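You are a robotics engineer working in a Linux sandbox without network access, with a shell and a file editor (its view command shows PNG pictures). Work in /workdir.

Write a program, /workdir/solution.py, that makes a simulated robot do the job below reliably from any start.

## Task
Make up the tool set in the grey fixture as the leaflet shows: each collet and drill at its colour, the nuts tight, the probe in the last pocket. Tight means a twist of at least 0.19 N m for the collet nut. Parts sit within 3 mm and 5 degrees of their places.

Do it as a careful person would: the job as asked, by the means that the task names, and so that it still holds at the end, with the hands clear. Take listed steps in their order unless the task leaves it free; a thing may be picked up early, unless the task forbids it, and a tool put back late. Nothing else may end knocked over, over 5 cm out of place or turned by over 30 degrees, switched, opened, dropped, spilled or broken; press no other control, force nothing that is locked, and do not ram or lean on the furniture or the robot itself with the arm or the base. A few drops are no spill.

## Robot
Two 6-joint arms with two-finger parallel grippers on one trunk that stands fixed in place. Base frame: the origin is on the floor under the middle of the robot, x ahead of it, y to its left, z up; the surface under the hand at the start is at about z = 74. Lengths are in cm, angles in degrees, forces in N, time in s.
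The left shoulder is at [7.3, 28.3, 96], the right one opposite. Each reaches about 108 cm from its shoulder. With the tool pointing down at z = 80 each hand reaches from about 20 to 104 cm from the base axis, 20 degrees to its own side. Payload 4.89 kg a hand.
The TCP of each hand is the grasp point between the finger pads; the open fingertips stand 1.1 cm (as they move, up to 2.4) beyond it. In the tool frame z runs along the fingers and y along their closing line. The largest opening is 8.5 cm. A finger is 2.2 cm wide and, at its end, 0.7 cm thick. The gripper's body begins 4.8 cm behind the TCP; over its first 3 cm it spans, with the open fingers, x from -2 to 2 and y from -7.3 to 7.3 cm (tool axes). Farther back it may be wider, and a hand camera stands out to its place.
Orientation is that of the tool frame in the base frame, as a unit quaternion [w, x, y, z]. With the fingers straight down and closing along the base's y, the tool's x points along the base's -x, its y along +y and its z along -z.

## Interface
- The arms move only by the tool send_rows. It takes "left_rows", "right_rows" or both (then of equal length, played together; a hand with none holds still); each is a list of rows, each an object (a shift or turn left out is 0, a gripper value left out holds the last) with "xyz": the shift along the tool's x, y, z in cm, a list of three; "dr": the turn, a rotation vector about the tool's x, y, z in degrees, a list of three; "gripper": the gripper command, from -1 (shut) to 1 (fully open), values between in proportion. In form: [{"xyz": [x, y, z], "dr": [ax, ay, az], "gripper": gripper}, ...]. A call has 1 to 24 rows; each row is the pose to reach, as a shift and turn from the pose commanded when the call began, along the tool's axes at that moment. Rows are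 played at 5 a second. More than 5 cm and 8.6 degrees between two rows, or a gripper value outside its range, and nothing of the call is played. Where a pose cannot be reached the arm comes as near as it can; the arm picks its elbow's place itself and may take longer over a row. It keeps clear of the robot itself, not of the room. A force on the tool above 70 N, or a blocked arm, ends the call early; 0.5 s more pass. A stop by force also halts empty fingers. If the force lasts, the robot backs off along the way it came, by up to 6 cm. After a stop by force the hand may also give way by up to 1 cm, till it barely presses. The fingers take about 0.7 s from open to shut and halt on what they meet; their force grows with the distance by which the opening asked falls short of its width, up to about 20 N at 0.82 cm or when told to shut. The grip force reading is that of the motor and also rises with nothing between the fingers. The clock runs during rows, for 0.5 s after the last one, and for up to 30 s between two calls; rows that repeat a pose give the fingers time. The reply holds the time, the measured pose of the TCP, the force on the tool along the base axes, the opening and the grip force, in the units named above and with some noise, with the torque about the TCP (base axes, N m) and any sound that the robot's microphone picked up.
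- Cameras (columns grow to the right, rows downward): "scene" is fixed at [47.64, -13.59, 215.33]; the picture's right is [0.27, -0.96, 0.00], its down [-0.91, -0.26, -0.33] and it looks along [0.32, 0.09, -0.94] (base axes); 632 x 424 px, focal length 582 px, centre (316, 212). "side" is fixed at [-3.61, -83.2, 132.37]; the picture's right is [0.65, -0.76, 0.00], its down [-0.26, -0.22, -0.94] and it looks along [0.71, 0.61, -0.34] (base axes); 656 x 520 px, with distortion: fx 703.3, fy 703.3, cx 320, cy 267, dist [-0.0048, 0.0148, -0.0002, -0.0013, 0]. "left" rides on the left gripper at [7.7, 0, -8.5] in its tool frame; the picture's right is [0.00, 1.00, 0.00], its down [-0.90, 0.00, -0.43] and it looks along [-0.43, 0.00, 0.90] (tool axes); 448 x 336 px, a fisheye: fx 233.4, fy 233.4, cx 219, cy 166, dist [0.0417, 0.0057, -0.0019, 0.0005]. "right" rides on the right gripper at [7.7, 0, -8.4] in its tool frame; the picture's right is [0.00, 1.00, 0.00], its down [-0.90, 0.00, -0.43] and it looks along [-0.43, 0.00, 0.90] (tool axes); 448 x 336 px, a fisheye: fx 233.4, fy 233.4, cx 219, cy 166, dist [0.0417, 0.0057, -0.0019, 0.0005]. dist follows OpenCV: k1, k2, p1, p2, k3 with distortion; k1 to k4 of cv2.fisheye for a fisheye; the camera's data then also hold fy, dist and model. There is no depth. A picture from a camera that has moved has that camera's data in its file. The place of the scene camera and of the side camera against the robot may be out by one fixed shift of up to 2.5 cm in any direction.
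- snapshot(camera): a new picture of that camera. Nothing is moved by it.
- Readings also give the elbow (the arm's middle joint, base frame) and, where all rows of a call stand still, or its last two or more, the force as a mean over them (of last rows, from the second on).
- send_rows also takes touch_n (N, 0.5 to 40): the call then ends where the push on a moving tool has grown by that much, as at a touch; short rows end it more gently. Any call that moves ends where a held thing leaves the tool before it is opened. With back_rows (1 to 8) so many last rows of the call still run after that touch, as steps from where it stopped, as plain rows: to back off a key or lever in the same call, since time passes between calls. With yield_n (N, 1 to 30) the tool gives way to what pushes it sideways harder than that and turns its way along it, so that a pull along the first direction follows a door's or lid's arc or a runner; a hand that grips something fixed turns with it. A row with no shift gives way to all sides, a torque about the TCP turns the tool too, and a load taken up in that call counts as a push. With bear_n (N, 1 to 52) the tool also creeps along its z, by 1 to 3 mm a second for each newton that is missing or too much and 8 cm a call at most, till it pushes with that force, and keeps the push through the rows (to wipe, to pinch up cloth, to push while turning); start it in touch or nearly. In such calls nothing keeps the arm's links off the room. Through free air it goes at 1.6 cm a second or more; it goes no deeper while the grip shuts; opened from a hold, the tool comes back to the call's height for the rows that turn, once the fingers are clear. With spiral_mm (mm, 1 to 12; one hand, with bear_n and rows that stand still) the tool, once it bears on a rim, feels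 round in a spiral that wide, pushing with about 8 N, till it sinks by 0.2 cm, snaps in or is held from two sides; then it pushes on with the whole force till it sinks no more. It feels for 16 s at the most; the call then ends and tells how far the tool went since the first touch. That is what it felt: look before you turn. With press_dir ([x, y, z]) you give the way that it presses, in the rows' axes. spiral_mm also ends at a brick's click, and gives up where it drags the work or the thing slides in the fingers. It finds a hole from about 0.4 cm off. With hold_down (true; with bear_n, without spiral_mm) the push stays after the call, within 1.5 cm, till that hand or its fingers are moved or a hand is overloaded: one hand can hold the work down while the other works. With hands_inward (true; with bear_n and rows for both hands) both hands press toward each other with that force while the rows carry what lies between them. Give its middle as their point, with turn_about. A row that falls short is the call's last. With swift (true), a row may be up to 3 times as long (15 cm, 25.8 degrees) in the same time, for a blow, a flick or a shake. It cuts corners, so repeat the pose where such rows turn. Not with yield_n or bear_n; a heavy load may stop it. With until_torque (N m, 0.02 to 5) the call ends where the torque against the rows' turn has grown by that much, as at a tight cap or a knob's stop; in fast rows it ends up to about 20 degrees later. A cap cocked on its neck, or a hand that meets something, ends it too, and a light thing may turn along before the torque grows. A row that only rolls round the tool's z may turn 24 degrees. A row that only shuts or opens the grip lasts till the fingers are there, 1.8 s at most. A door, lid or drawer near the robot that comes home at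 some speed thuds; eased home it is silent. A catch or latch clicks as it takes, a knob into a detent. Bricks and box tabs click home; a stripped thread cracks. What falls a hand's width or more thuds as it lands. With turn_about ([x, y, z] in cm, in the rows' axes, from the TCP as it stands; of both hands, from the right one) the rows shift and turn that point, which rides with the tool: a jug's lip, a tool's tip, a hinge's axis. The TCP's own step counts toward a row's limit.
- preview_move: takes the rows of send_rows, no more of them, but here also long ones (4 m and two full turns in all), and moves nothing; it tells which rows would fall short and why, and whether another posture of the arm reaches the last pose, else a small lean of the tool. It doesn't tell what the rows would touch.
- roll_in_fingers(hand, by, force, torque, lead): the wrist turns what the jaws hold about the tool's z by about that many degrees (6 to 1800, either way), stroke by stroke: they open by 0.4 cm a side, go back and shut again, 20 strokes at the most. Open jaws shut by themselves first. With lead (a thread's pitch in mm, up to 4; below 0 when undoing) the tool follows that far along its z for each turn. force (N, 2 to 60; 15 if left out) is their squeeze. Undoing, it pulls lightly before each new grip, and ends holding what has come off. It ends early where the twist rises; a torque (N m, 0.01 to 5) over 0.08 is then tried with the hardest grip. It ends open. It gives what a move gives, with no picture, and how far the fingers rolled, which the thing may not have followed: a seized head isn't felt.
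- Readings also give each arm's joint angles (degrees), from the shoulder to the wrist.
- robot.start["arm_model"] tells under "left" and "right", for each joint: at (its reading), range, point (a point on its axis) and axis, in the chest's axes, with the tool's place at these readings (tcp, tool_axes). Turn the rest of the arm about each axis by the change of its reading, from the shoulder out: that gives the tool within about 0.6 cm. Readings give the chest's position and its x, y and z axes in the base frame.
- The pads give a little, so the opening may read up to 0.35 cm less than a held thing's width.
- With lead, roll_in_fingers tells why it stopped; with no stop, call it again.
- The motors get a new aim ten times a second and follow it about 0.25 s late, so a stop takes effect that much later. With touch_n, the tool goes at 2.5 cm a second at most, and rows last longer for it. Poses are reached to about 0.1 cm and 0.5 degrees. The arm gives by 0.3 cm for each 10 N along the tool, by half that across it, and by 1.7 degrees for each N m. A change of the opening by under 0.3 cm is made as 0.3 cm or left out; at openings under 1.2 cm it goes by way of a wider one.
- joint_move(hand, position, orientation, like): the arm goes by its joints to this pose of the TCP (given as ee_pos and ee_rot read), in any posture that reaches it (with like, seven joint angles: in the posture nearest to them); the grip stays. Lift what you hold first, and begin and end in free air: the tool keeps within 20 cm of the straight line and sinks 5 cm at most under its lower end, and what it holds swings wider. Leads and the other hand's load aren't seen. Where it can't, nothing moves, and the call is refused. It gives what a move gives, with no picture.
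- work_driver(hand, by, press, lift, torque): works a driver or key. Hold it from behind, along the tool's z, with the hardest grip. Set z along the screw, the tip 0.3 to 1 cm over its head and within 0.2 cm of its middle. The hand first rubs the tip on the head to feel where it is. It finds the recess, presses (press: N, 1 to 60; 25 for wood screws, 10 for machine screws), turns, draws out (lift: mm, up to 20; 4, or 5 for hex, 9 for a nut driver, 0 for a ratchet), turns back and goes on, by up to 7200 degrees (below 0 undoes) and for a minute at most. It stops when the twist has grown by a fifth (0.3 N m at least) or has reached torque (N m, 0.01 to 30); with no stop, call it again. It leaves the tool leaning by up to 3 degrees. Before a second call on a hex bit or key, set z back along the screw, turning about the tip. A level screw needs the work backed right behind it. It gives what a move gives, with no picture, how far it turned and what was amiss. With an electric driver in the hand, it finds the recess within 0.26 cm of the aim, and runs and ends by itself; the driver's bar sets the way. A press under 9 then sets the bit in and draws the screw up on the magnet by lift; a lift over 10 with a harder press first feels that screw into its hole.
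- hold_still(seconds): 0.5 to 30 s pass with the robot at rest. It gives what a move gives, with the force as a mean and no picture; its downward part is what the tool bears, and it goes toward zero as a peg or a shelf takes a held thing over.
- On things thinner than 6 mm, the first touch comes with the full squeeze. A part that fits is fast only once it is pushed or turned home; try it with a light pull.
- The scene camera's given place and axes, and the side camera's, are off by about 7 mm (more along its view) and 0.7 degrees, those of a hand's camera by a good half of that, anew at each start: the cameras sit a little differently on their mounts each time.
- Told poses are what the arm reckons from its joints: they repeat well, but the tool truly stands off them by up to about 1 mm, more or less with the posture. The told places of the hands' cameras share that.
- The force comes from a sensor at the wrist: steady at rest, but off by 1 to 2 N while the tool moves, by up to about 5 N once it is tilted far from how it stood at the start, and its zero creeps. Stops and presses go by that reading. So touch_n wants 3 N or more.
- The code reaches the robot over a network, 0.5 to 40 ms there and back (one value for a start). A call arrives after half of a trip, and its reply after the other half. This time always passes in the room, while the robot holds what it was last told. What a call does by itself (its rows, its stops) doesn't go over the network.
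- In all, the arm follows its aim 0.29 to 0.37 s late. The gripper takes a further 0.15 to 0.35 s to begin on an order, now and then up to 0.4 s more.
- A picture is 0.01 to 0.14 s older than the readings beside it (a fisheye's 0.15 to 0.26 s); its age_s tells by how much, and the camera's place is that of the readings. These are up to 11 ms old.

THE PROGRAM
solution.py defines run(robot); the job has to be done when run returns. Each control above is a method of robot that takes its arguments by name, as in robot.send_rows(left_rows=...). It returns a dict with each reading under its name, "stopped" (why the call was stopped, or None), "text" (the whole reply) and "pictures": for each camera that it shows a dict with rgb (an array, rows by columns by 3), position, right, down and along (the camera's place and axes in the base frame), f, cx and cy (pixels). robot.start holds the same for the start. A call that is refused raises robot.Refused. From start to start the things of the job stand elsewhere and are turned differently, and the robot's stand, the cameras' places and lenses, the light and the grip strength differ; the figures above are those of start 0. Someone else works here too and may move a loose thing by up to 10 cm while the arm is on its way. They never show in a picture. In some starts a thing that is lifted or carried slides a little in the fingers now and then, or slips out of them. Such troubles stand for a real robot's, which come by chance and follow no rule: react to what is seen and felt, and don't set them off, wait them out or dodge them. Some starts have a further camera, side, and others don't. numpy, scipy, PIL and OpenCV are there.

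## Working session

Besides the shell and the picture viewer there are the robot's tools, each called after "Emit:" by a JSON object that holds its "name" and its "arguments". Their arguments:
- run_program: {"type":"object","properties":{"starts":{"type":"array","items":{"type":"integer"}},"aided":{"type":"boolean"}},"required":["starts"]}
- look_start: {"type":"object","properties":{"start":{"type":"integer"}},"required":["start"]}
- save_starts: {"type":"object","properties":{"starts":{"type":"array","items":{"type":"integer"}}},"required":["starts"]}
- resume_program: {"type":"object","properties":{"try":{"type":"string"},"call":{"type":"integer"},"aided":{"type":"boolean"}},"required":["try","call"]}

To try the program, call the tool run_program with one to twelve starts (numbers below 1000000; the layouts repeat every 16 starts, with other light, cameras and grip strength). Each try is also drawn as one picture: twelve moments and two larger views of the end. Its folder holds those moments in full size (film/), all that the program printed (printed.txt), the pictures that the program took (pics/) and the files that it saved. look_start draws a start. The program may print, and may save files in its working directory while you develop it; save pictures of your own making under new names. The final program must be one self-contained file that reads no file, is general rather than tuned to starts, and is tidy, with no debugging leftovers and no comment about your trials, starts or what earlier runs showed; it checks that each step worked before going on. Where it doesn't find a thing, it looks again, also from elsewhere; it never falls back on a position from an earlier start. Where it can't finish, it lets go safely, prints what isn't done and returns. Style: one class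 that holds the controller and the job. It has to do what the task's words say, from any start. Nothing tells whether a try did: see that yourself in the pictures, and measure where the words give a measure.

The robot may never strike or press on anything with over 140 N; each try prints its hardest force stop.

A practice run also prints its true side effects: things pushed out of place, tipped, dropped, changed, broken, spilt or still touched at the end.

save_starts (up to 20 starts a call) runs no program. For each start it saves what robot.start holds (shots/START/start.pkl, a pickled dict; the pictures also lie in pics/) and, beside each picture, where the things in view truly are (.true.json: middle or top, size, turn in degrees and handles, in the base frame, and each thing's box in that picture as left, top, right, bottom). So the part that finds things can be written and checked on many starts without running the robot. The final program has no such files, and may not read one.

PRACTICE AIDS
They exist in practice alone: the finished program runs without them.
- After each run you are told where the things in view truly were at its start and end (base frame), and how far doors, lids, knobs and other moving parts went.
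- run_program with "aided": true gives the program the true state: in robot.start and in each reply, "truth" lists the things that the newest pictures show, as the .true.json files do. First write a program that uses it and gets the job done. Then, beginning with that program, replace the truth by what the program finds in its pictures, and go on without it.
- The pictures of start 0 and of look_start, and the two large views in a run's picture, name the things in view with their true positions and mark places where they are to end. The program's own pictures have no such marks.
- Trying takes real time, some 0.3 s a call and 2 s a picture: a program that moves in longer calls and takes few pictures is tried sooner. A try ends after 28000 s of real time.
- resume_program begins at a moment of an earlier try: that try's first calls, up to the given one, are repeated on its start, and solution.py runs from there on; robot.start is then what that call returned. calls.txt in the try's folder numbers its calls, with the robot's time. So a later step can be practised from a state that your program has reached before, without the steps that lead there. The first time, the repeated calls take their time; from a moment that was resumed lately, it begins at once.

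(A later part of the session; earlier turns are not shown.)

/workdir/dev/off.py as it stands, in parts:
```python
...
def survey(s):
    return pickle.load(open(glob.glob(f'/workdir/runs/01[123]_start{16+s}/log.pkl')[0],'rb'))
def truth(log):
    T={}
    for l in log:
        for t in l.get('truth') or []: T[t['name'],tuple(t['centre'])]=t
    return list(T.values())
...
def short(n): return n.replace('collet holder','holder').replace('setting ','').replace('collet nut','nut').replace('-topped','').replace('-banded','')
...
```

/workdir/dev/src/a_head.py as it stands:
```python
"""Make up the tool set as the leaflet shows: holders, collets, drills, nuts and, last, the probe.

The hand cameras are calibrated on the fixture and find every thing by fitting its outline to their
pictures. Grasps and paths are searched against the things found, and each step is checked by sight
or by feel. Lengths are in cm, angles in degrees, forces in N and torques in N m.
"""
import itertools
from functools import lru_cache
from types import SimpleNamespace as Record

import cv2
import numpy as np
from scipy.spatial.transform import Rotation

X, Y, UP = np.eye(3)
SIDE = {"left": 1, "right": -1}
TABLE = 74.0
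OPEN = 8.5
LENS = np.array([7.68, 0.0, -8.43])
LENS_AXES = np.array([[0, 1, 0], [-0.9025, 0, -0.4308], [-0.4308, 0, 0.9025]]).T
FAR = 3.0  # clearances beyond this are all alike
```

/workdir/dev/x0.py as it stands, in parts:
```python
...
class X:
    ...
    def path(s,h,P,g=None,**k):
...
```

```bash
cd /workdir; cat dev/src/c_kinds.py dev/src/d_pics.py
```

```text
# ----------------------------------------------------------------------------------- shapes

PLAIN, STEEL, DARK, LIGHT, WOOD, GOLD, RED, BLUE, GREEN, YELLOW = range(-1, 9)
COLOURS = {"red": RED, "blue": BLUE, "green": GREEN, "yellow": YELLOW}
CELL, RIM = 0.05, 7.0  # the raster that holds the distance to a turned part, and its margin


def creases(rows):
    """Edge points, each with its tangent and the normal, inward way and material of its two faces."""
    fields = ("point", "tangent", "normal", "inward", "material")
    return Record(**{name: np.array(column) for name, column in zip(fields, zip(*rows))})


def turned(name, profile, **facts):
    """A solid of revolution about z from rows of (height, radius, material from there on)."""
    corners = np.array([row[:2] for row in profile], float)
    materials = np.array([row[2] for row in profile[:-1]])
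    ways = unit(np.diff(corners, axis=0))
    rows, walls, skin = [], [], []
    for i, (height, radius) in enumerate(corners[1:-1]):
        for out in heading(np.linspace(0, 360, int(8 + 14 * radius), endpoint=False)):
            before, after = (a * UP + r * out for a, r in ways[i:i + 2])
            rows.append((height * UP + radius * out, np.cross(UP, out),
                         [a * out - r * UP for a, r in ways[i:i + 2]], [-before, after], materials[i:i + 2]))
    for start, end, way, material in zip(corners, corners[1:], ways, materials):
        if end[0] - start[0] > 0.25:
            shares = np.linspace(0, 1, int((end[0] - start[0]) / 0.3) + 3)[1:-1, None]
            walls += [(*point, *way, material) for point in start + shares * (end - start)]
        for height, radius in np.linspace(start, end, int(norm(end - start)) + 2)[:-1]:
            skin += [(*(height * UP + radius * out), 0) for out in heading(np.arange(0, 360, 45.0))]
    length, radius = corners.max(0)
    solid = np.zeros((int((radius + RIM) / CELL), int((length + 2 * RIM) / CELL)), np.uint8)
    cv2.fillPoly(solid, [np.round((corners + [RIM, 0]) / CELL).astype(np.int32)], 1)
    outside, inside = (cv2.distanceTransform(mask, cv2.DIST_L2, cv2.DIST_MASK_PRECISE) for mask in (1 - solid, solid))
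    return Record(name=name, boxes=None, length=length, radius=radius, middle=length / 2 * UP, creases=creases(rows),
                  walls=np.array(walls), spheres=np.unique(np.round(skin, 2), axis=0),
                  distance=(outside - inside) * CELL, **facts)


def cuboid(name, size, top, sides, extras=(), marks=(), count=1):
    """A block that stands on its origin; extras are further (middle, half size) boxes."""
    half, rows = np.array(size) / 2, list(marks)
    for (i, j), a, b in itertools.product(((2, 0), (2, 1), (0, 1)), (1, -1), (1, -1)):
        one, other, along = a * np.eye(3)[i], b * np.eye(3)[j], np.eye(3)[3 - i - j]
        for share in np.linspace(-0.85, 0.85, int(2 * half @ along / 0.6) + 2):
            rows.append(((one + other + share * along + UP) * half, along, [one, other], [-other, -one],
                         [top if one[2] > 0 else sides, sides]))
    return Record(name=name, boxes=np.array([(half * UP, half), *extras], float), paint=top, count=count,
                  length=size[2], radius=norm(half[:2]), middle=size[2] * UP, creases=creases(rows))


def collet(colour, bore):
    paint = COLOURS[colour]
    return turned(f"{colour} collet",
                  [(0, bore, STEEL), (0, 0.85, STEEL), (2.55, 1.2, paint), (2.75, 1.22, paint), (3.5, 0.87, paint),
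                   (3.5, bore, PLAIN), (0, bore, PLAIN)], family="collet", count=1, paint=paint, balance=1.9)


def drill(colour, radius, length):
    paint = COLOURS[colour]
    return turned(f"{colour} drill",
                  [(0, 0, PLAIN), (0, radius, PLAIN), (4.7, radius, paint), (5.5, radius, GOLD),
                   (length - 0.6 * radius, radius, GOLD), (length, 0, GOLD)],
                  family="drill", count=1, paint=paint, balance=length / 2)


SHANK = [(0, 0, STEEL), (0, 0.4, STEEL), (0.2, 0.55, STEEL), (0.65, 0.55, STEEL), (0.9, 0.35, STEEL),
         (1.85, 0.35, STEEL), (1.85, 0.87, STEEL), (6.87, 1.59, DARK), (6.87, 2.25, DARK), (8.87, 2.25, DARK)]
HOLDER = turned("holder", [*SHANK, (8.87, 1.58, STEEL), (12.4, 1.58, STEEL), (12.4, 0, STEEL)],
                family="holder", count=4, paint=DARK, balance=7.4)
PROBE = turned("probe", [*SHANK, (8.87, 2.0, DARK), (11.87, 2.0, RED), (12.87, 2.0, DARK), (13.75, 2.0, DARK),
                         (14.95, 0.92, DARK), (14.95, 0.15, PLAIN), (18.6, 0.15, PLAIN), (18.6, 0, PLAIN)],
               family="probe", count=1, paint=DARK, balance=8.3)
NUT = turned("nut", [(0.4, 1.6, PLAIN), (0, 1.6, STEEL), (0, 2.05, DARK), (1.85, 2.05, DARK), (2.25, 1.75, STEEL),
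                     (2.25, 1.05, PLAIN), (1.9, 1.1, PLAIN), (1.5, 1.6, PLAIN), (0.4, 1.6, PLAIN)],
             family="nut", count=4, paint=DARK, balance=1.2)
DRILL_SIZES = {"red": (0.3, 8.8), "blue": (0.4, 9.3), "green": (0.5, 9.8), "yellow": (0.6, 10.3)}
COLLETS = {colour: collet(colour, size[0]) for colour, size in DRILL_SIZES.items()}
DRILLS = {colour: drill(colour, *size) for colour, size in DRILL_SIZES.items()}
PARTS = [PROBE, HOLDER, NUT, *COLLETS.values(), *DRILLS.values()]

POCKETS = np.outer([16, 8, 0, -8, -16], Y) + 7.5 * UP
FIXTURE = cuboid(
    "fixture", (8, 40, 7.5), LIGHT, PLAIN,
    extras=[((0, 0, 0.55), (4, 22.5, 0.55)), *((pocket + 0.4 * UP, (0.8, 2.7, 0.4)) for pocket in POCKETS)],
    marks=[(pocket + 1.67 * out, np.cross(UP, out), [UP, -out], [out, -UP], [LIGHT, PLAIN])
           for pocket in POCKETS for out in heading(np.r_[-48:49:8.0, 132:229:8.0])])
RACK = cuboid("rack", (20.8, 6.9, 7.5), BLUE, BLUE, count=2)
TRAY = cuboid("tray", (4, 20, 1.4), DARK, DARK)
BLOCK = cuboid("drill block", (5, 20, 3.4), WOOD, PLAIN)
LEAFLET_FOOT = cuboid("leaflet", (6, 42, 0.1), LIGHT, PLAIN)
LEAFLET = cuboid("leaflet", (0.3, 42, 29.7), LIGHT, LIGHT, extras=[((7, 0, 13), (7.6, 21.6, 17.5))])


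def distance_to(thing, points):
    """The signed distance from the points to the thing."""
    local, kind = (points - thing.pos) @ thing.rot, thing.kind
    if kind.boxes is None:
        rows, columns = kind.distance.shape
        row = np.minimum(norm(local[..., :2]) / CELL + 0.5, rows - 1).astype(int)
        return kind.distance[row, np.clip((local[..., 2] + RIM) / CELL + 0.5, 0, columns - 1).astype(int)]
    nearest = np.inf
    for middle, half in kind.boxes:
        beyond = np.abs(local - middle) - half
        nearest = np.minimum(nearest, norm(np.maximum(beyond, 0)) + np.minimum(beyond.max(-1), 0))
    return nearest


def middle_of(thing):
    return thing.pos + thing.rot @ thing.kind.middle


def contour(thing, eye):
    """The points of the thing's outline as seen from the eye: place, tangent, inward way and material."""
    edges, local = thing.kind.creases, (eye - thing.pos) @ thing.rot
    shown = np.where(dot(edges.normal, (local - edges.point)[:, None]) > 0, edges.material, PLAIN - 1)
    keep = np.flatnonzero((shown.max(1) > PLAIN) & (shown[:, 0] != shown[:, 1]))
    face = shown[keep].argmax(1)
    parts = [(edges.point[keep], edges.tangent[keep], edges.inward[keep, face], shown[keep, face])]
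    if thing.kind.boxes is None:
        height, radius, rise, spread, material = thing.kind.walls.T
        grazing = (radius + spread / rise * (local[2] - height)) / (norm(local[:2]) + 1e-6)
        keep = (np.abs(grazing) < 1) & (material > PLAIN)
        shown = np.where(material == STEEL, 0.8 * radius, radius)  # the rim of bare steel mirrors the table
        for side in (1, -1):
            out = heading(np.degrees(np.arctan2(local[1], local[0]) + side * np.arccos(grazing[keep])))
            parts.append((shown[keep, None] * out + height[keep, None] * UP,
                          spread[keep, None] * out + rise[keep, None] * UP, -out, material[keep].astype(int)))
    point, tangent, inward, material = (np.concatenate(column) for column in zip(*parts))
    point, keep = point @ thing.rot.T + thing.pos, slice(None)
    if thing.kind.boxes is None:
        sight = point + np.geomspace(0.3, 9, 14)[:, None, None] * unit(eye - point)
        keep = distance_to(thing, sight).min(0) > np.where(material == STEEL, -0.4, -0.11)
    return point[keep], tangent[keep] @ thing.rot.T, inward[keep] @ thing.rot.T, material[keep]


def bounds(thing):
    """The lowest and the highest corner of an upright box around the thing."""
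    if thing.kind.boxes is None:
        ends = np.array([thing.pos, thing.pos + thing.kind.length * thing.rot[:, 2]])
        return ends.min(0) - thing.kind.radius, ends.max(0) + thing.kind.radius
    middles = thing.kind.boxes[:, 0] @ thing.rot.T + thing.pos
    halves = thing.kind.boxes[:, 1] @ np.abs(thing.rot.T)
    return (middles - halves).min(0), (middles + halves).max(0)


# --------------------------------------------------------------------------------- pictures

TABLE_COLOUR = np.array([0.66, 0.52, 0.38], np.float32)
SPREAD_OF_MOUNT = np.array([0.4, 0.4, 0.8, 0.5, 0.5, 0.5])


def lens_curve(view, angle):
    """How far from the picture's centre, in focal lengths, a ray at that angle lands."""
    if view.dist is None:
        return np.tan(np.minimum(angle, 1.5))
    return angle * np.polyval([*view.dist[::-1], 1], angle * angle)


def project(view, points):
    local = (points - view.pos) @ view.rot
    aside = norm(local[..., :2]) + 1e-9
    scale = view.focal * lens_curve(view, np.minimum(np.arctan2(aside, local[..., 2]), 1.5)) / aside
    return view.centre + local[..., :2] * scale[..., None]


def sample(image, pixels):
    """The image's values at the pixels; zero outside it."""
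    flat = pixels.reshape(-1, 2).astype(np.float32)
    sheet = np.resize(flat, (len(flat) // 256 + 1, 256, 2))
    values = cv2.remap(image, sheet, None, cv2.INTER_LINEAR).reshape(-1, *image.shape[2:])
    return values[:len(flat)].reshape(pixels.shape[:-1] + image.shape[2:])


def material_maps(colour):
    """For each material, how much each pixel looks like it: about 1 where it does, 0 on the table."""
    red, green, blue = np.moveaxis(colour, -1, 0)
    most = colour.max(-1)
    scale = most + 0.1
    return [(blue - red) / scale / 0.36 + 1.0,
            (0.62 - most) / 0.45,
            (colour.min(-1) - 0.38) / 0.25,
            np.minimum(green - 0.52, red - blue - 0.17) / 0.18,
            (np.minimum(red, green) - blue) / scale / 0.3 - 0.6,
            (red - green) / scale / 0.45 - 0.4,
            (blue - red) / scale / 0.5,
            (green - np.maximum(red, blue)) / scale / 0.3,
            (np.minimum(red, green) - blue) / scale / 0.45 - 0.4]


def make_view(picture, hand, opening):
    """A picture with its camera, its colours balanced on the table's, and the fingers blanked out."""
    axes = np.stack([picture["right"], picture["down"], picture["along"]], 1)
    told = (np.array(picture["position"], float), Rotation.from_matrix(axes).as_matrix())
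    view = Record(hand=hand, told=told, pos=told[0], rot=told[1], focal=picture["f"],
                  centre=np.array([picture["cx"], picture["cy"]], float),
                  dist=np.array(picture["dist"]) if picture.get("model") == "fisheye" else None)
    colour = cv2.GaussianBlur(np.asarray(picture["rgb"], np.float32) / 255, (0, 0), 0.6)
    view.free = np.zeros(colour.shape[:2], np.uint8)
    view.free[3:-3, 3:-3] = 1
    if hand:
        lens = Record(**{**vars(view), "pos": LENS, "rot": LENS_AXES})
        spheres = hand_spheres(round(opening, 1))
        spheres = spheres[spheres[:, 2] > -9]
        sizes = view.focal * (spheres[:, 3] + 0.4) / norm(spheres[:, :3] - LENS)
        for pixel, size in zip(project(lens, spheres[:, :3]), sizes):
            cv2.circle(view.free, tuple(int(c) for c in pixel), int(size) + 2, 0, -1)
    view.depth = view.free * np.float32(1e3)
    red, green, blue = np.moveaxis(colour, -1, 0) + 0.01
    tan = (view.free > 0) & (red > 1.08 * green) & (green > 1.12 * blue) & (red < 2.8 * blue) & (red > 0.2)
    table = TABLE_COLOUR
    if tan.sum() > 500:
        table = np.median(colour[tan & (green >= np.percentile(green[tan], 30))], axis=0)
    view.colour = colour * (TABLE_COLOUR / table)
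    view.maps = [np.clip(layer, -1, 1.5).astype(np.float32) for layer in material_maps(view.colour)]
    return view


def remount(view, mount):
    """Put the view's camera where the correction of its mount says."""
    view.pos, view.rot = view.told[0] + view.told[1] @ mount[:3], view.told[1] @ turn(mount[3:])


def shade(view, blocks):
    """Note for each pixel how far it sees before one of the blocks is in the way."""
    rows, columns = view.free.shape
    pixels = np.dstack(np.meshgrid(np.arange(0.5, columns, 2), np.arange(0.5, rows, 2))) - view.centre
    angles = np.linspace(0, 1.5, 200)
    angle = np.interp(norm(pixels) / view.focal, lens_curve(view, angles), angles)[..., None]
    rays = np.dstack([np.sin(angle) * unit(pixels), np.cos(angle)]) @ view.rot.T
    depth = np.full(rays.shape[:2], 1e3, np.float32)
    for block in blocks:
        middle, half = block.kind.boxes[0]
        eye, ways = (view.pos - block.pos) @ block.rot - middle, rays @ block.rot + 1e-9
        slabs = np.abs((half - 0.1) / ways)
        enter, leave = (-eye / ways - slabs).max(-1), (-eye / ways + slabs).min(-1)
        depth = np.where((enter < leave) & (enter > 0), np.minimum(depth, enter + 0.4), depth)
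    view.depth = cv2.resize(depth.astype(np.float32), (columns, rows), interpolation=cv2.INTER_NEAREST) * view.free


def in_sight(view, points, pixels):
    rows, columns = view.depth.shape
    column, row = np.moveaxis(np.clip(pixels + 0.5, 0, [columns - 1, rows - 1]).astype(int), -1, 0)
    return view.depth[row, column] > norm(points - view.pos)


def edge_profiles(thing, view, offsets):
    """Samples across the thing's outline in a view, at offsets in pixels that count inward."""
    point, tangent, inward, material = contour(thing, view.pos)
    pixel = project(view, point)
    slope = np.stack([project(view, point + 0.01 * axis) - pixel for axis in np.eye(3)], -1) / 0.01
    along = apply(slope, tangent)
    across = unit(along[:, ::-1] * [1, -1])
    across *= np.where(dot(across, apply(slope, inward)) < 0, -1, 1)[:, None]
    keep = in_sight(view, point, pixel) & (norm(along) > 0.25 * norm(slope).mean(-1))
    point, material, pull = point[keep], material[keep], np.einsum("nij,ni->nj", slope[keep], across[keep])
    pixels = pixel[keep, None] + offsets[:, None] * across[keep, None]
    values = np.zeros(pixels.shape[:2])
    for index in np.unique(material):
        values[material == index] = sample(view.maps[index], pixels[material == index])
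    return point, pull, material, values


def find_edges(thing, view, reach):
    """Where the picture shows the thing's outline: points, pixels per cm, offsets in pixels and weights."""
    reach = max(1.5, reach * view.focal / norm(middle_of(thing) - view.pos))
    offsets = np.arange(-int(2 * reach) - 3, int(2 * reach) + 4) / 2
    point, pull, material, values = edge_profiles(thing, view, offsets)
    steps, offsets = values[:, 4:] - values[:, :-4], offsets[2:-2]
    best = (steps * (1 - 0.4 * (offsets / offsets[-1]) ** 2)).argmax(1)
    height = steps[np.arange(len(best)), best]
    peak = np.maximum(steps - height[:, None] / 2, 0) * (np.abs(offsets - offsets[best, None]) < 2.1)
    weight = np.clip(height / 0.3 - 0.2, 0, 1) * (best > 0) * (best < len(offsets) - 1)
    return point, pull, material, dot(peak, offsets) / (peak.sum(1) + 1e-9), weight, reach


def fit(thing, views, modes, reaches, mount=None):
    """Move the thing till its outline lies on the pictures' edges.

    Each row of modes is a shift and a turn about its middle that it may well have made. A mount that
    is given is fitted along with it. The edges are sought within each of the reaches in turn.
    """
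    modes, count = np.asarray(modes, float), len(modes)
    first_middle, first_rot = middle_of(thing), thing.rot
    state = np.r_[np.zeros(count + YELLOW + 1), [] if mount is None else mount / SPREAD_OF_MOUNT]
    for reach in reaches:
        rows = []
        for view in views:
            point, pull, material, offset, weight, pixels = find_edges(thing, view, reach)
            bleed = 0.6 * np.eye(YELLOW + 1)[material]  # each material's edges show a little in or out
            offset = offset - bleed @ state[count:count + YELLOW + 1]
            effect = np.c_[np.c_[pull, np.radians(np.cross(point - middle_of(thing), pull))] @ modes.T, bleed]
            weight = weight * np.where(material == STEEL, 0.3, 1) * min(1, 30 / (weight.sum() + 1))
            if mount is not None:
                own = np.c_[pull @ view.rot, np.radians(np.cross(point - view.pos, pull)) @ view.rot]
                effect = np.c_[effect, -own * SPREAD_OF_MOUNT]
            rows.append(np.c_[effect, offset, weight, np.full(len(offset), pixels / 3)])
        rows = np.concatenate(rows)
        effect, (offset, weight, scale) = rows[:, :-3], rows[:, -3:].T
        step = np.zeros(len(state))
        for slack in (3, 2, 1, 1):
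            trust = weight / (1 + ((offset - effect @ step) / (slack * scale)) ** 2) / (2 * scale) ** 2
            step = np.linalg.solve((effect.T * trust) @ effect + np.eye(len(state)), (effect.T * trust) @ offset - state)
        state = state + step
        motion = state[:count] @ modes
        thing.rot = turn(motion[3:]) @ first_rot
        thing.pos = first_middle + motion[:3] - thing.rot @ thing.kind.middle
        if mount is not None:
            mount[:] = state[-6:] * SPREAD_OF_MOUNT
            for view in views:
                remount(view, mount)


def agreement(thing, views):
    """For each material of the thing, how well the views show its outline (0 to 1), and from how many points."""
    sums, counts = np.zeros((2, YELLOW + 1))
    for view in views:
        _, _, material, values = edge_profiles(thing, view, np.array([-2.2, -1.2, 1.2, 2.2]))
        inside, outside = values[:, 2:].mean(1), values[:, :2].mean(1)
        np.add.at(sums, material, np.clip((inside - outside) / 0.35, -0.5, 1) * np.clip(inside / 0.4, 0, 1))
        np.add.at(counts, material, 1)
    return sums / np.maximum(counts, 1), counts


PITCH = 0.25  # of the maps that look straight down on the table
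SURE = 0.4  # the belief from which a sighting counts


def level_map(views, corner, shape, height, materials):
    """What the views show on a level plane: a map for each material."""
    rows, columns = np.indices(shape)
    points = np.dstack([corner[0] + PITCH * rows, corner[1] + PITCH * columns, np.full(shape, height)]).astype(np.float32)
    total, seen = np.zeros((len(materials), *shape), np.float32), np.zeros(shape, np.float32)
    for view in views:
        pixels, reach = project(view, points), norm(points - view.pos)
        weight = in_sight(view, points, pixels) * ((view.pos[2] - height) / reach * 30 / reach) ** 2
        total += weight * np.clip([sample(view.maps[material], pixels) for material in materials], 0, 1)
        seen += weight
    return dict(zip(materials, total / (seen + 0.02)))
```

```bash
cd /workdir; cat dev/src/d2_detect.py dev/src/e_motion.py dev/src/f_survey0.py
```

```text
def cross_section(thing, height, material):
    """A filter that answers where a level map shows the thing's cross section in that material."""
    kind = thing.kind
    size = int((max(kind.radius, norm(kind.middle * (kind.boxes is None))) + 1.2) / PITCH)
    points = np.dstack([*(np.indices((2 * size + 1,) * 2) - size) * PITCH, np.full((2 * size + 1,) * 2, height)])
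    local = (points - thing.pos) @ thing.rot
    if kind.boxes is None:
        nearest = np.abs(local[..., 2, None] - kind.walls[:, 0]).argmin(-1)
        inside = (distance_to(thing, points) < 0.05) & (kind.walls[nearest, 4] == material)
    else:
        inside = (np.abs(local[..., :2]) < kind.boxes[0, 1, :2]).all(-1)
    if kind is FIXTURE:
        inside &= norm(local[:, :, None, :2] - POCKETS[:, :2]).min(-1) > 1.7
    away = cv2.distanceTransform((~inside).astype(np.uint8), cv2.DIST_L2, 3) * PITCH
    around = (away > 0.3) & (away < 1.05)
    return (inside / max(inside.sum(), 1) - around / max(around.sum(), 1)).astype(np.float32)


def rest_poses(kind):
    """The ways in which a kind may rest on the table, with its middle over the origin.

    Each comes with the (height, material, filter) triples that find it in level maps.
    """
    if not hasattr(kind, "rests"):
        if kind.boxes is not None:
            angles = np.arange(-90.0, 90, 5) if kind.radius < 15 else np.arange(-15.0, 16, 3)
            poses = [(rot, kind.middle[2], [(kind.middle[2], kind.paint)]) for rot in yaw(angles)]
        else:
            heights, materials = kind.walls[:, 0], kind.walls[:, 4].astype(int)
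            shown = [m for m in np.unique(materials) if m > STEEL or (m == STEEL and kind.length > 12)]
            low = 0.94 * kind.radius
            poses = [(frame(way, UP), low, [(low, m) for m in shown])
                     for way in heading(np.arange(0, 360, 9.0 if kind.length > 5 else 22.5))]
            levels = [(np.median(heights[materials == m]), m) for m in shown if m != STEEL]
            foot = 0.0 if kind is NUT else 0.4
            poses.append((np.eye(3), foot + kind.length / 2, [(foot + height, m) for height, m in levels]))
            if kind.family in ("holder", "collet", "nut"):
                poses.append((frame(-UP, X), kind.length / 2, [(kind.length - height, m) for height, m in levels]))
        kind.rests = []
        for rot, height, levels in poses:
            rest = Record(kind=kind, pos=(TABLE + height) * UP - rot @ kind.middle, rot=rot)
            rest.filters = [(round(2 * (TABLE + level)) / 2, m, cross_section(rest, TABLE + level, m)) for level, m in levels]
            kind.rests.append(rest)
    return kind.rests


def freedom(thing, shift, lean):
    """The modes in which a resting thing may be off its supposed pose."""
    axis = thing.rot[:, 2]
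    if thing.kind.boxes is not None:
        return [[*shift * X, 0, 0, 0], [*shift * Y, 0, 0, 0], [0, 0, 0, *lean * UP]]
    across = frame(axis, UP + 0.01 * X).T[:2]
    return [*np.c_[np.diag([shift, shift, 0.3 * shift]), np.zeros((3, 3))], *np.c_[np.zeros((2, 3)), lean * across]]


def views_of(thing, views, count=8):
    """The nearest of the views that show the thing."""
    points = thing.pos + np.outer([0.4, 1, 1.6] if thing.kind.boxes is None else [1], thing.rot @ thing.kind.middle)
    shown = [view for view in views if thing.kind.boxes is not None or in_sight(view, points, project(view, points)).any()]
    return sorted(shown, key=lambda view: norm(view.pos - middle_of(thing)))[:count]


def belief(thing, views):
    """How sure it is, from 0 to 1, that the views show the thing at its pose."""
    scores, counts = agreement(thing, views)
    steel = 0.1 if abs(thing.rot[2, 2]) > 0.9 and thing.kind is not NUT else 0.7
    weights = np.minimum(counts, 25) * np.where(np.arange(len(counts)) == STEEL, steel, 1)
    paint = thing.kind.paint
    return min(dot(scores, weights) / max(weights.sum(), 1), 1.3 * scores[paint]) * min(1, counts[paint] / 8)


def sightings(kinds, views, low, high):
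    """Every likely place of the kinds between two corners on the table, fitted to the views, the best first."""
    shape = tuple(((np.asarray(high) - low) / PITCH).astype(int)[:2])
    needs = {}
    for height, material, _ in (f for kind in kinds for rest in rest_poses(kind) for f in rest.filters):
        needs.setdefault(height, set()).add(material)
    maps = {height: level_map(views, low, shape, height, materials) for height, materials in needs.items()}
    found = []
    for kind in kinds:
        for _, rests in itertools.groupby(rest_poses(kind), key=lambda rest: round(rest.rot[2, 2])):
            rests = list(rests)
            answers = np.array([[cv2.filter2D(maps[height][m], -1, kernel, borderType=cv2.BORDER_CONSTANT)
                                 for height, m, kernel in rest.filters] for rest in rests])
            answers = (answers.mean(1) + answers.min(1)) / 2
            for _ in range(2 * kind.count + 2):
                best, row, column = np.unravel_index(answers.argmax(), answers.shape)
                if answers[best, row, column] < 0.12:
                    break
                thing = Record(kind=kind, rot=rests[best].rot, pos=rests[best].pos + [*(low[:2] + PITCH * np.array([row, column])), 0])
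                thing.raw = answers[best, row, column]
                alike = [dot(rest.rot[:, 2], thing.rot[:, 2]) > -0.1 or kind.length < 5 for rest in rests]
                answers[alike, max(row - 7, 0):row + 8, max(column - 7, 0):column + 8] = 0
                near = views_of(thing, views)
                if near:
                    fit(thing, near, freedom(thing, 0.7, 7), (0.7, 0.5, 0.4, 0.3, 0.2, 0.2))
                    thing.belief = belief(thing, near)
                    found.append(thing)
    return sorted(found, key=lambda thing: -(thing.belief + 0.5 * thing.raw) * (thing.kind.length * thing.kind.radius) ** 0.3)


def clashes(thing, other):
    """Whether the two cannot both be where they are said to be. Upright parts may stand in a block's holes."""
    if thing.kind.boxes is not None:
        return other.kind.boxes is not None and distance_to(other, thing.pos + 0.5 * UP) < 0
    if other.kind.boxes is not None and thing.rot[2, 2] > 0.97:
        nested = {"collet": [TRAY], "drill": [BLOCK], "holder": [RACK], "probe": [RACK]}
        if any(other.kind is home for home in nested.get(thing.kind.family, [])):
            return False
    core = thing.pos + (0.7 * (thing.kind.spheres[:, :3] - thing.kind.middle) + thing.kind.middle) @ thing.rot.T
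    return distance_to(other, core).min() < -0.15


def accept(found, known):
    """Those of the sightings that are sure enough and fit in with the things known."""
    taken = []
    for thing in found:
        others = known + taken
        if (thing.belief > SURE and sum(other.kind is thing.kind for other in others) < thing.kind.count
                and not any(clashes(thing, other) for other in others)):
            taken.append(thing)
    return taken


class ToolSetJob:
    """The controller and the job."""

    def __init__(self, robot):
        self.robot = robot
        self.reading = robot.start
        self.aim = {hand: self.pose(hand) for hand in SIDE}
        self.opening = dict.fromkeys(SIDE, OPEN)
        self.mount = {hand: np.zeros(6) for hand in SIDE}
        self.load = None
        self.things = []
        self.views = []
        self.fixture = None
        self.random = np.random.default_rng(0)

    # ------------------------------------------------------------------------------- moving

    def pose(self, hand):
        w, x, y, z = self.reading[f"{hand}_ee_rot"]
        return np.array(self.reading[f"{hand}_ee_pos"], float), Rotation.from_quat([x, y, z, w]).as_matrix()

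    def play(self, hand, positions, rotations, opening=None, **options):
        """Send the poses as rows. Returns why the arm stopped early, or None."""
        extra = {} if opening is None else {"gripper": float(np.clip(2 * opening / OPEN - 1, -1, 1))}
        for first in range(0, len(positions), 24):
            pos, rot = positions[first:first + 24], rotations[first:first + 24]
            shifts, turns = (pos - self.aim[hand][0]) @ self.aim[hand][1], turn_between(self.aim[hand][1], rot)
            rows = [{"xyz": xyz.tolist(), "dr": dr.tolist(), **extra} for xyz, dr in zip(shifts, turns)]
            self.reading = self.robot.send_rows(**{f"{hand}_rows": rows}, **options)
            if self.reading["stopped"]:
                self.aim[hand] = self.pose(hand)
                return self.reading["stopped"]
            self.aim[hand] = pos[-1], rot[-1]
        return None

    def clearance(self, hand, pos, rot, opening, load=None, ignore=()):
        """For each tool pose, the room that the arm, the hand and what it holds have around them."""
        spheres = hand_spheres(round(float(opening), 1))
        if load is not None:
            spheres = np.r_[spheres, np.c_[load.kind.spheres[:, :3] @ load.rot.T + load.pos, load.kind.spheres[:, 3]]]
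        links = arm_shape(hand, arm_joints(hand, pos, rot)[0])[2]
        points = np.concatenate([spheres[:, :3] @ np.swapaxes(rot, -1, -2) + pos[:, None], links], 1)
        return self.room(points, np.r_[spheres[:, 3], np.full(links.shape[1], 6.0)], ignore)

    def room(self, points, radii, ignore=()):
        """The least distance from each row of spheres to the table and the things on it."""
        radii = np.broadcast_to(radii, points.shape[:2])
        gaps = np.minimum(points[..., 2] - radii - TABLE, FAR)
        for thing in self.things:
            if any(thing is other for other in ignore):
                continue
            low, high = bounds(thing)
            near = np.nonzero(points[..., 2] - radii < high[2] + FAR)
            some, sizes = points[near], radii[near]
            inside = (np.maximum(low - some, some - high).max(-1) < sizes + FAR)
            near = tuple(index[inside] for index in near)
            gaps[near] = np.minimum(gaps[near], distance_to(thing, some[inside]) - sizes[inside])
        return gaps.min(-1)

    def route(self, hand, pos, rot):
        """Rows that take the hand to the pose without coming near anything, or None."""
        ends = []
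        for place, axes in (self.aim[hand], (pos, rot)):
            home = unit((shoulder(hand) - place) * [1, 1, 0])
            raised = [place] + [place + rise * (UP + back * home) for rise in (5, 11, 19) for back in (0, 0.7)]
            joints, fine = arm_joints(hand, np.array(raised), axes)
            ends.append(joints[fine | (np.arange(len(fine)) == 0)])
        start, goal = ends[0][0], ends[1][0]
        routes = [[start, one, other, goal] for one in ends[0] for other in ends[1]]
        routes.sort(key=lambda stations: norm(np.diff(stations, axis=0) * [2, 2, 1.5, 0.6, 0.6, 0.3]).sum())
        for _ in range(120):
            one, other = (self.random.choice(end) for end in ends)
            detour = (one + other) / 2 + self.random.normal([0, -15, 10, 0, 0, 0], [10, 12, 15, 30, 20, 50])
            routes.append([start, one, np.clip(detour, *JOINT_RANGE), other, goal])
        for stations in routes:
            legs = [np.linspace(a, b, int(np.abs((b - a) * [3, 3, 2, 1, 1, 0.6]).max() / 3) + 2)
                    for a, b in zip(stations, stations[1:]) if np.abs(b - a).max() > 1e-6] or [np.array([start, goal])]
            places, axes, _ = arm_shape(hand, np.concatenate(legs))
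            steps = norm(np.diff(places, axis=0)) + 0.15 * norm(turn_between(axes[:-1], axes[1:]))
            gone = np.r_[0, np.cumsum(steps)]
            room = self.clearance(hand, places, axes, self.opening[hand], self.load)
            wanted = np.minimum(np.minimum(room[0] + 0.15 * gone, room[-1] + 0.15 * (gone[-1] - gone)), 2.6) - 0.2
            floor = np.minimum(places[0, 2] + norm((places - places[0])[:, :2]),
                               places[-1, 2] + norm((places - places[-1])[:, :2]))
            if (room >= wanted).all() and (places[:, 2] > np.minimum(floor - 4, TABLE + 15)).all():
                return arm_shape(hand, np.concatenate([self.paced(hand, leg) for leg in legs]))[:2]
        return None

    @staticmethod
    def paced(hand, joints):
        """As few of the joint angles along a leg as the limits of a row allow."""
        places, axes, _ = arm_shape(hand, joints)
        cost = np.maximum.reduce([norm(np.diff(places, axis=0)) / 4.4, norm(turn_between(axes[:-1], axes[1:])) / 8,
                                  np.abs(np.diff(joints, axis=0)).max(1) / 10])
        cost = np.r_[0, np.cumsum(cost + 1e-9)]
        marks = np.linspace(0, cost[-1], int(cost[-1]) + 2)[1:]
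        return np.stack([np.interp(marks, cost, column) for column in joints.T], 1)

    def travel(self, hand, pos, rot):
        """Go to the pose through free air and come to rest there."""
        for other in SIDE:
            if other != hand:
                self.park(other)
        return self.go(hand, pos, rot)

    def go(self, hand, pos, rot):
        rows = self.route(hand, pos, rot)
        if rows is None:
            return False
        stopped = self.play(hand, *(np.concatenate([column, column[[-1] * 3]]) for column in rows))
        self.aim[hand] = self.pose(hand)
        return not stopped and norm(self.aim[hand][0] - pos) < 1.0

    def park(self, hand):
        place = np.array([52.0, 68.0 * SIDE[hand], 110.0])
        if norm(self.aim[hand][0] - place) > 3:
            self.go(hand, place, frame(-UP, heading(180.0 + 30 * SIDE[hand])))

    # ------------------------------------------------------------------------------ looking

    def snap(self, hand):
        picture = self.robot.snapshot(camera=hand)["pictures"][hand]
        view = make_view(picture, hand, self.reading[f"{hand}_grip_width"])
        remount(view, self.mount[hand])
        self.views.append(view)
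        return view

    def look(self, hand, target, eye, top=None):
        """Take a picture of the target from as near to the eye as the hand gets; top is the way its top should face."""
        back, rise, roll = grid([0, 2, 4, 7, 10, 14, 19, 25], [0, 2.5, 5, 9, 14], np.arange(0, 360, 15.0))
        eyes = eye + back[:, None] * unit((shoulder(hand) - eye) * [1, 1, 0]) + rise[:, None] * UP
        axes = frame(target - eyes, X + 0.01 * Y) @ yaw(roll) @ turn([-10, 0, 0])
        rot = axes @ LENS_AXES.T
        pos = eyes - rot @ LENS
        joints, fine = arm_joints(hand, pos, rot)
        cost = back + 1.2 * rise + 0.02 * np.abs(joints - arm_joints(hand, *self.aim[hand])[0]).max(1)
        if top is not None:
            cost += 6 * (1 - dot(unit(rot[:, :, 0] * [1, 1, 0]), top))
        choices = np.flatnonzero(fine)
        choices = choices[self.clearance(hand, pos[choices], rot[choices], self.opening[hand]) > 2.0]
        for choice in choices[np.argsort(cost[choices])][:3]:
            if self.travel(hand, pos[choice], rot[choice]):
                return self.snap(hand)
        return None

    def rough_fixture(self, view, around, span):
        scale = 3
        xs, ys = (np.arange(-s, s, 1 / scale) for s in span)
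        points = np.dstack([*np.meshgrid(xs + around[0], ys + around[1], indexing="ij"), np.full((len(xs), len(ys)), TABLE + 7.5)])
        pixels = project(view, points)
        image = sample(view.maps[LIGHT], pixels)
        best = (-1, None)
        for angle in range(-8, 9, 4):
            local = np.dstack(np.meshgrid(np.arange(-6, 6.01, 1 / scale), np.arange(-22, 22.01, 1 / scale), indexing="ij")) @ yaw(float(angle))[:2, :2]
            shape = (np.abs(local) < [4, 20]).all(-1) & (norm(local[:, :, None] - POCKETS[:, :2]).min(-1) > 1.7)
            match = cv2.matchTemplate(image, shape.astype(np.float32), cv2.TM_CCOEFF_NORMED)
            i, j = np.unravel_index(match.argmax(), match.shape)
            if match[i, j] > best[0]:
                best = (match[i, j], Record(kind=FIXTURE, pos=points[i + 6 * scale, j + 22 * scale] - 7.5 * UP, rot=yaw(float(angle))))
        return best

    def survey0(self):
        views = [make_view(p, c if c in SIDE else None, OPEN) for c, p in self.robot.start["pictures"].items() if c != "side"]
        found = [self.rough_fixture(v, (90, 0), (35, 70)) for v in views]
        print([(round(float(s), 2), t.pos.round(1).tolist()) for s, t in found])
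        F = max(found, key=lambda f: f[0])[1].pos
        self.F = F
        slab = Record(kind=cuboid("unseen", (80, 200, 19.5), PLAIN, PLAIN), pos=F + 5 * X, rot=np.eye(3))
        rear = Record(kind=cuboid("unseen", (40, 200, 26), PLAIN, PLAIN), pos=F + 30 * X, rot=np.eye(3))
        self.things = [slab, rear]
        for hand, side in SIDE.items():
            for eye, target, top in SURVEY:
                m = [1, side, 1]
                v = self.look(hand, F + np.multiply(target, m), F + np.multiply(eye, m), heading(float(top)) * m)
                print(hand, eye, None if v is None else (v.pos - F).round(1), self.reading["t"], self.reading["stopped"])
        self.park("right")
        self.robot.snapshot(camera="scene")

SURVEY = [((-24, 8, 30), (-6, 6, 2), 180), ((-20, 26, 33), (-14, 26, 0), 180), ((-20, 46, 34), (-12, 46, 0), 180),
          ((-6, 28, 32), (0, 14, 4), 120), ((2, 42, 34), (6, 42, 0), 60), ((1, 24, 34), (4, 22, 0), 30),
          ((3, 8, 34), (4, 6, 4), 30), ((-14, 6, 33), (-14, 6, 0), 30)]

def run(robot):
    import sys, pickle
    sys.stdout = open("out.txt", "w")
    log = []
    class W:
        def __getattr__(s, n): return getattr(robot, n)
        def snapshot(s, camera):
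            r = robot.snapshot(camera=camera)
            log.append(dict(cam=camera, pic=dict(r["pictures"][camera]), read={k: v for k, v in job.reading.items() if k not in ("pictures", "truth")}, truth=r.get("truth")))
            return r
    job = ToolSetJob(W())
    job.survey0()
    pickle.dump(dict(log=log, F=job.F), open("log.pkl", "wb"))
```

```bash
cd /workdir; cat dev/off.py dev/evaldet.py
```

```text
import sys,pickle,glob,numpy as np,cv2,time,types,os
sys.path.insert(0,'/workdir')
np.set_printoptions(linewidth=220,suppress=True,precision=2)
def build(parts):
    src=''.join(open(f'/workdir/dev/src/{p}').read() for p in parts)
    open('/tmp/built.py','w').write(src)
    m=types.ModuleType('S'); exec(compile(src,'/tmp/built.py','exec'),m.__dict__); return m
def survey(s):
    return pickle.load(open(glob.glob(f'/workdir/runs/01[123]_start{16+s}/log.pkl')[0],'rb'))
def truth(log):
    T={}
    for l in log:
        for t in l.get('truth') or []: T[t['name'],tuple(t['centre'])]=t
    return list(T.values())
COL={0:(255,255,255),1:(0,255,255),2:(255,0,255),3:(0,0,255),4:(255,128,0),5:(0,255,0),6:(255,255,0),7:(255,0,0),8:(0,0,255)}
def overlay(S,v,things,s=2,free=False):
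    im=np.ascontiguousarray(np.clip(v.colour*255,0,255).astype('u1'))
    if free: im[v.free==0]=im[v.free==0]//2+np.array([60,0,0],'u1')
    im=cv2.resize(im,None,fx=s,fy=s,interpolation=cv2.INTER_CUBIC)
    for t in things:
        P,_,_,m=S.contour(t,v.pos); px=S.project(v,P); ok=S.in_sight(v,P,px)
        for p,k in zip(px[ok],m[ok]): cv2.circle(im,tuple(np.round((p+.5)*s-.5).astype(int).tolist()),1 if s>=2 else 0,COL[int(k)],-1)
    return im
def sheet(ims,nc,name='v/a.png'):
    ims=list(ims)
    while len(ims)%nc: ims.append(ims[0]*0)
    cv2.imwrite('/workdir/'+name,np.vstack([np.hstack(ims[k:k+nc]) for k in range(0,len(ims),nc)])[...,::-1])
def short(n): return n.replace('collet holder','holder').replace('setting ','').replace('collet nut','nut').replace('-topped','').replace('-banded','')
def crops(S,t,views,n=8,size=200,edges=True):
    out=[]
    for v in S.views_of(t,views,n):
        c=S.project(v,S.middle_of(t)); r=max(14,v.focal*(t.kind.length/2+1.2)/S.norm(S.middle_of(t)-v.pos)); k=size/2/r
        M=np.array([[k,0,size/2-k*c[0]],[0,k,size/2-k*c[1]]])
        im=cv2.warpAffine(np.clip(v.colour*255,0,255).astype('u1'),M,(size,size),flags=cv2.INTER_CUBIC)
        P,_,_,m=S.contour(t,v.pos); px=S.project(v,P); ok=S.in_sight(v,P,px)
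        for p,q in zip(px[ok],m[ok]):
            x,y=np.round(M@[*p,1]).astype(int); 
            if edges and 0<=x<size-1 and 0<=y<size-1: im[y:y+2,x:x+2]=COL[int(q)]
        out.append(im)
    return out+[np.zeros((size,size,3),'u1')]*(n-len(out))
def load(S,s):
    C=pickle.load(open('/workdir/dev/cal2.pkl','rb')); D=survey(s)
    V=[S.make_view(l['pic'],l['cam'],8.5) for l in D['log'] if l['cam'] in S.SIDE]
    for v in V: S.remount(v,C[s,v.hand][0])
    kinds={k.name:k for k in [S.FIXTURE,S.RACK,S.TRAY,S.BLOCK,S.LEAFLET,*S.PARTS]}
    W=[S.Record(kind=kinds[n],pos=p,rot=R) for n,p,R in pickle.load(open(f'/workdir/dev/world{s}.pkl','rb'))]
    for v in V: S.shade(v,[t for t in W if t.kind.boxes is not None])
    return V,W,truth(D['log']),kinds
import sys; sys.path.insert(0,'dev')
from off import *
S=build(['a_head.py','b_geom.py','c_kinds.py','d_pics.py','d2_detect.py']); globals().update(vars(S))
C=pickle.load(open('dev/cal2.pkl','rb'))
def short(n): return n.replace('collet holder','holder').replace('setting ','').replace('collet nut','nut').replace('-topped','').replace('-banded','')
for s in eval(sys.argv[1]):
    D=survey(s); t0=time.time()
    V=[make_view(l['pic'],l['cam'],8.5) for l in D['log'] if l['cam'] in SIDE]
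    for v in V: remount(v,C[s,v.hand][0])
    fx=Record(kind=FIXTURE,pos=C[s,'left'][1],rot=C[s,'left'][2]); F=fx.pos
    for v in V: shade(v,[fx])
    lo,hi=F-[36,66,0],F+[30,66,0]
    found=sightings([RACK,TRAY,BLOCK],V,lo,hi)
    K=[fx]; K+=accept(found,K)
    t=max(sightings([LEAFLET_FOOT],V,lo,hi),key=lambda t:t.raw); u=Record(kind=LEAFLET,pos=t.pos-3*t.rot[:,0],rot=t.rot@turn([0,28.6,0])); fit(u,V,freedom(u,1,3),(3,2,1.5,1,.5,.3)); u.belief=belief(u,V); K.append(u)
    for v in V: shade(v,K)
    found=sightings(PARTS,V,lo,hi); P=accept(found,K); T=truth(D['log'])
    o=f"{s} {time.time()-t0:.0f}s "+' '.join(f'{t.belief:.2f}'[1:] for t in K[1:])+' |'
    for t in T:
        c=[p for p in P if p.kind.name==short(t['name'])]; n=''.join(w[0] for w in short(t['name']).split())
        p=min(c,key=lambda p:norm(middle_of(p)-t['centre'])) if c else None
        if p is None or norm(middle_of(p)-t['centre'])>2: o+='' if 'drill' in t['name'] else f" MISS:{n}{t['centre']}"; continue
        e=norm(middle_of(p)-t['centre']); dt=np.degrees(np.arccos(p.rot[2,2]))-t.get('tilt',0); p.hit=1
        if 'drill' not in p.kind.name and (e>.25 or abs(dt)>5 or p.belief<.55): o+=f" {n}:e{e:.2f},t{dt:.0f},b{p.belief:.2f}"
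    o+=' | '+' '.join(f"FALSE:{p.kind.name}{middle_of(p)}b{p.belief:.2f}" for p in P if not hasattr(p,'hit') and p.kind is not NUT)
    rest=[p for p in found if not any(p is q for q in P) and not any(clashes(p,q) for q in K+P)]
    print(o,'next',[(p.kind.name,round(float(p.belief),2)) for p in sorted(rest,key=lambda p:-p.belief)[:2]],flush=True)
    pickle.dump([(t.kind.name,t.pos,t.rot) for t in K+P],open(f'dev/world{s}.pkl','wb'))
```

View /workdir/start0/pics/000_scene.png

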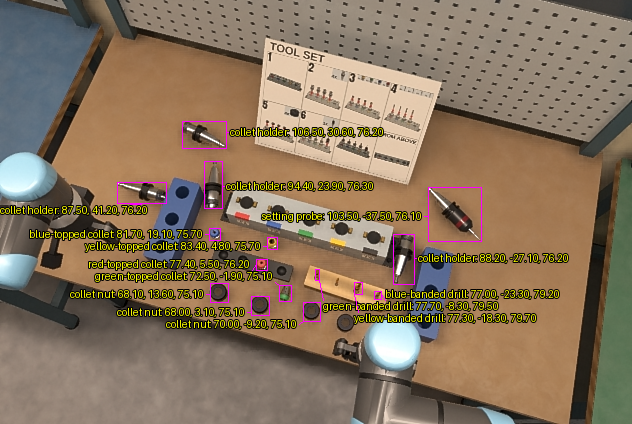

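```bash
cd /workdir; cat > /tmp/t1.py <<'EOF'
import sys; sys.path.insert(0,'/workdir/dev')
from off import *
for s in range(16):
    T=truth(survey(s)['log'])
    print(s,' '.join(f"{short(t['name'])[:1]}{[round(c,1) for c in t['centre']]}t{t.get('tilt',0):.0f}" for t in T if 'holder' in t['name'] or 'probe' in t['name']))
print(T[0]); print([t['name'] for t in T])
EOF
python3 /tmp/t1.py
```

```text
0 h[106.5, 30.6, 76.2]t90 h[94.4, 23.9, 76.3]t90 h[87.5, 41.2, 76.2]t90 h[88.2, -27.1, 76.2]t90 p[103.5, -37.5, 76.1]t92
1 h[81.3, 44.5, 76.2]t90 h[75.0, 25.6, 76.2]t90 h[96.2, 27.7, 76.1]t75 h[83.0, -42.1, 76.2]t90 p[101.8, -39.3, 76.1]t92
2 h[83.3, 35.0, 76.2]t90 h[63.4, 22.5, 76.2]t90 h[90.4, 17.1, 76.2]t90 h[78.2, -52.0, 76.2]t90 p[96.5, -41.2, 76.1]t92
3 h[74.4, -1.8, 76.2]t90 h[83.4, 19.0, 76.2]t90 h[103.2, -19.1, 76.2]t90 h[76.7, -49.2, 76.2]t90 p[83.4, -54.0, 76.6]t81
4 h[101.3, 21.0, 76.2]t90 h[85.0, 39.1, 80.6]t9 h[87.3, 51.2, 76.2]t90 h[82.8, -42.2, 76.2]t90 p[95.3, -24.2, 76.2]t94
5 h[64.8, 28.9, 76.2]t90 h[84.8, 42.6, 76.2]t90 h[68.7, 44.6, 76.2]t90 h[75.7, -44.8, 76.2]t90 p[103.7, -32.7, 76.1]t92
6 h[69.4, 41.5, 76.2]t90 h[101.8, 39.1, 76.2]t90 h[82.4, 38.1, 76.0]t75 h[71.1, -44.5, 76.2]t90 p[95.8, -28.1, 76.2]t94
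7 h[91.5, 17.7, 76.2]t90 h[71.3, 18.4, 76.2]t90 h[94.9, 32.0, 76.2]t90 h[100.4, -37.9, 76.1]t86 p[90.9, -32.0, 76.2]t93
8 h[77.4, 34.1, 80.5]t10 h[65.2, 30.8, 76.2]t90 h[100.3, 26.3, 76.2]t90 h[98.5, -34.3, 76.2]t90 p[80.6, -33.1, 83.9]t0
9 h[67.9, 15.6, 76.2]t90 h[72.4, 37.0, 76.2]t90 h[101.5, 26.0, 76.2]t90 h[99.4, -36.3, 76.2]t90 p[90.9, -49.6, 76.1]t92
10 h[62.4, 20.6, 76.2]t90 h[89.0, 21.6, 76.2]t90 h[87.4, 37.4, 76.2]t90 h[79.9, -44.5, 76.2]t90 p[101.6, -37.0, 76.1]t92
11 h[99.2, 37.9, 76.2]t90 h[66.9, 31.4, 76.2]t90 h[85.1, 40.0, 76.2]t90 h[81.4, -45.3, 76.2]t90 p[91.1, -27.3, 76.1]t92
12 h[84.4, 39.6, 76.2]t90 h[101.6, 31.2, 76.2]t90 h[65.1, 27.3, 76.2]t90 h[68.0, -44.2, 76.2]t90 p[89.9, -27.9, 76.1]t92
13 h[67.1, 38.4, 76.2]t90 h[101.6, 23.6, 76.0]t75 h[96.5, 45.1, 76.2]t90 h[82.6, -37.9, 76.2]t90 p[99.8, -27.9, 76.1]t92
14 h[99.9, 14.7, 76.2]t90 h[74.8, 33.3, 76.2]t90 h[67.0, 22.0, 76.2]t90 h[81.8, -55.4, 76.2]t90 p[102.8, -46.7, 76.1]t92
15 h[68.1, 35.0, 76.2]t90 h[84.7, 50.9, 76.2]t90 h[77.9, 49.4, 80.2]t0 h[73.8, -21.5, 76.2]t90 p[103.8, -24.8, 76.1]t92
{'name': 'collet holder', 'centre': [68.1, 35.0, 76.2], 'size': [4.3, 4.6, 12.4], 'yaw': -132.0, 'tilt': 90, 'foot_top_z': [74.0, 78.3]}
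['collet holder', 'red-topped collet', 'red-banded drill', 'collet holder', 'blue-topped collet', 'blue-banded drill', 'collet holder', 'green-topped collet', 'green-banded drill', 'collet holder', 'yellow-topped collet', 'yellow-banded drill', 'setting probe', 'collet nut', 'collet nut', 'collet nut']
```

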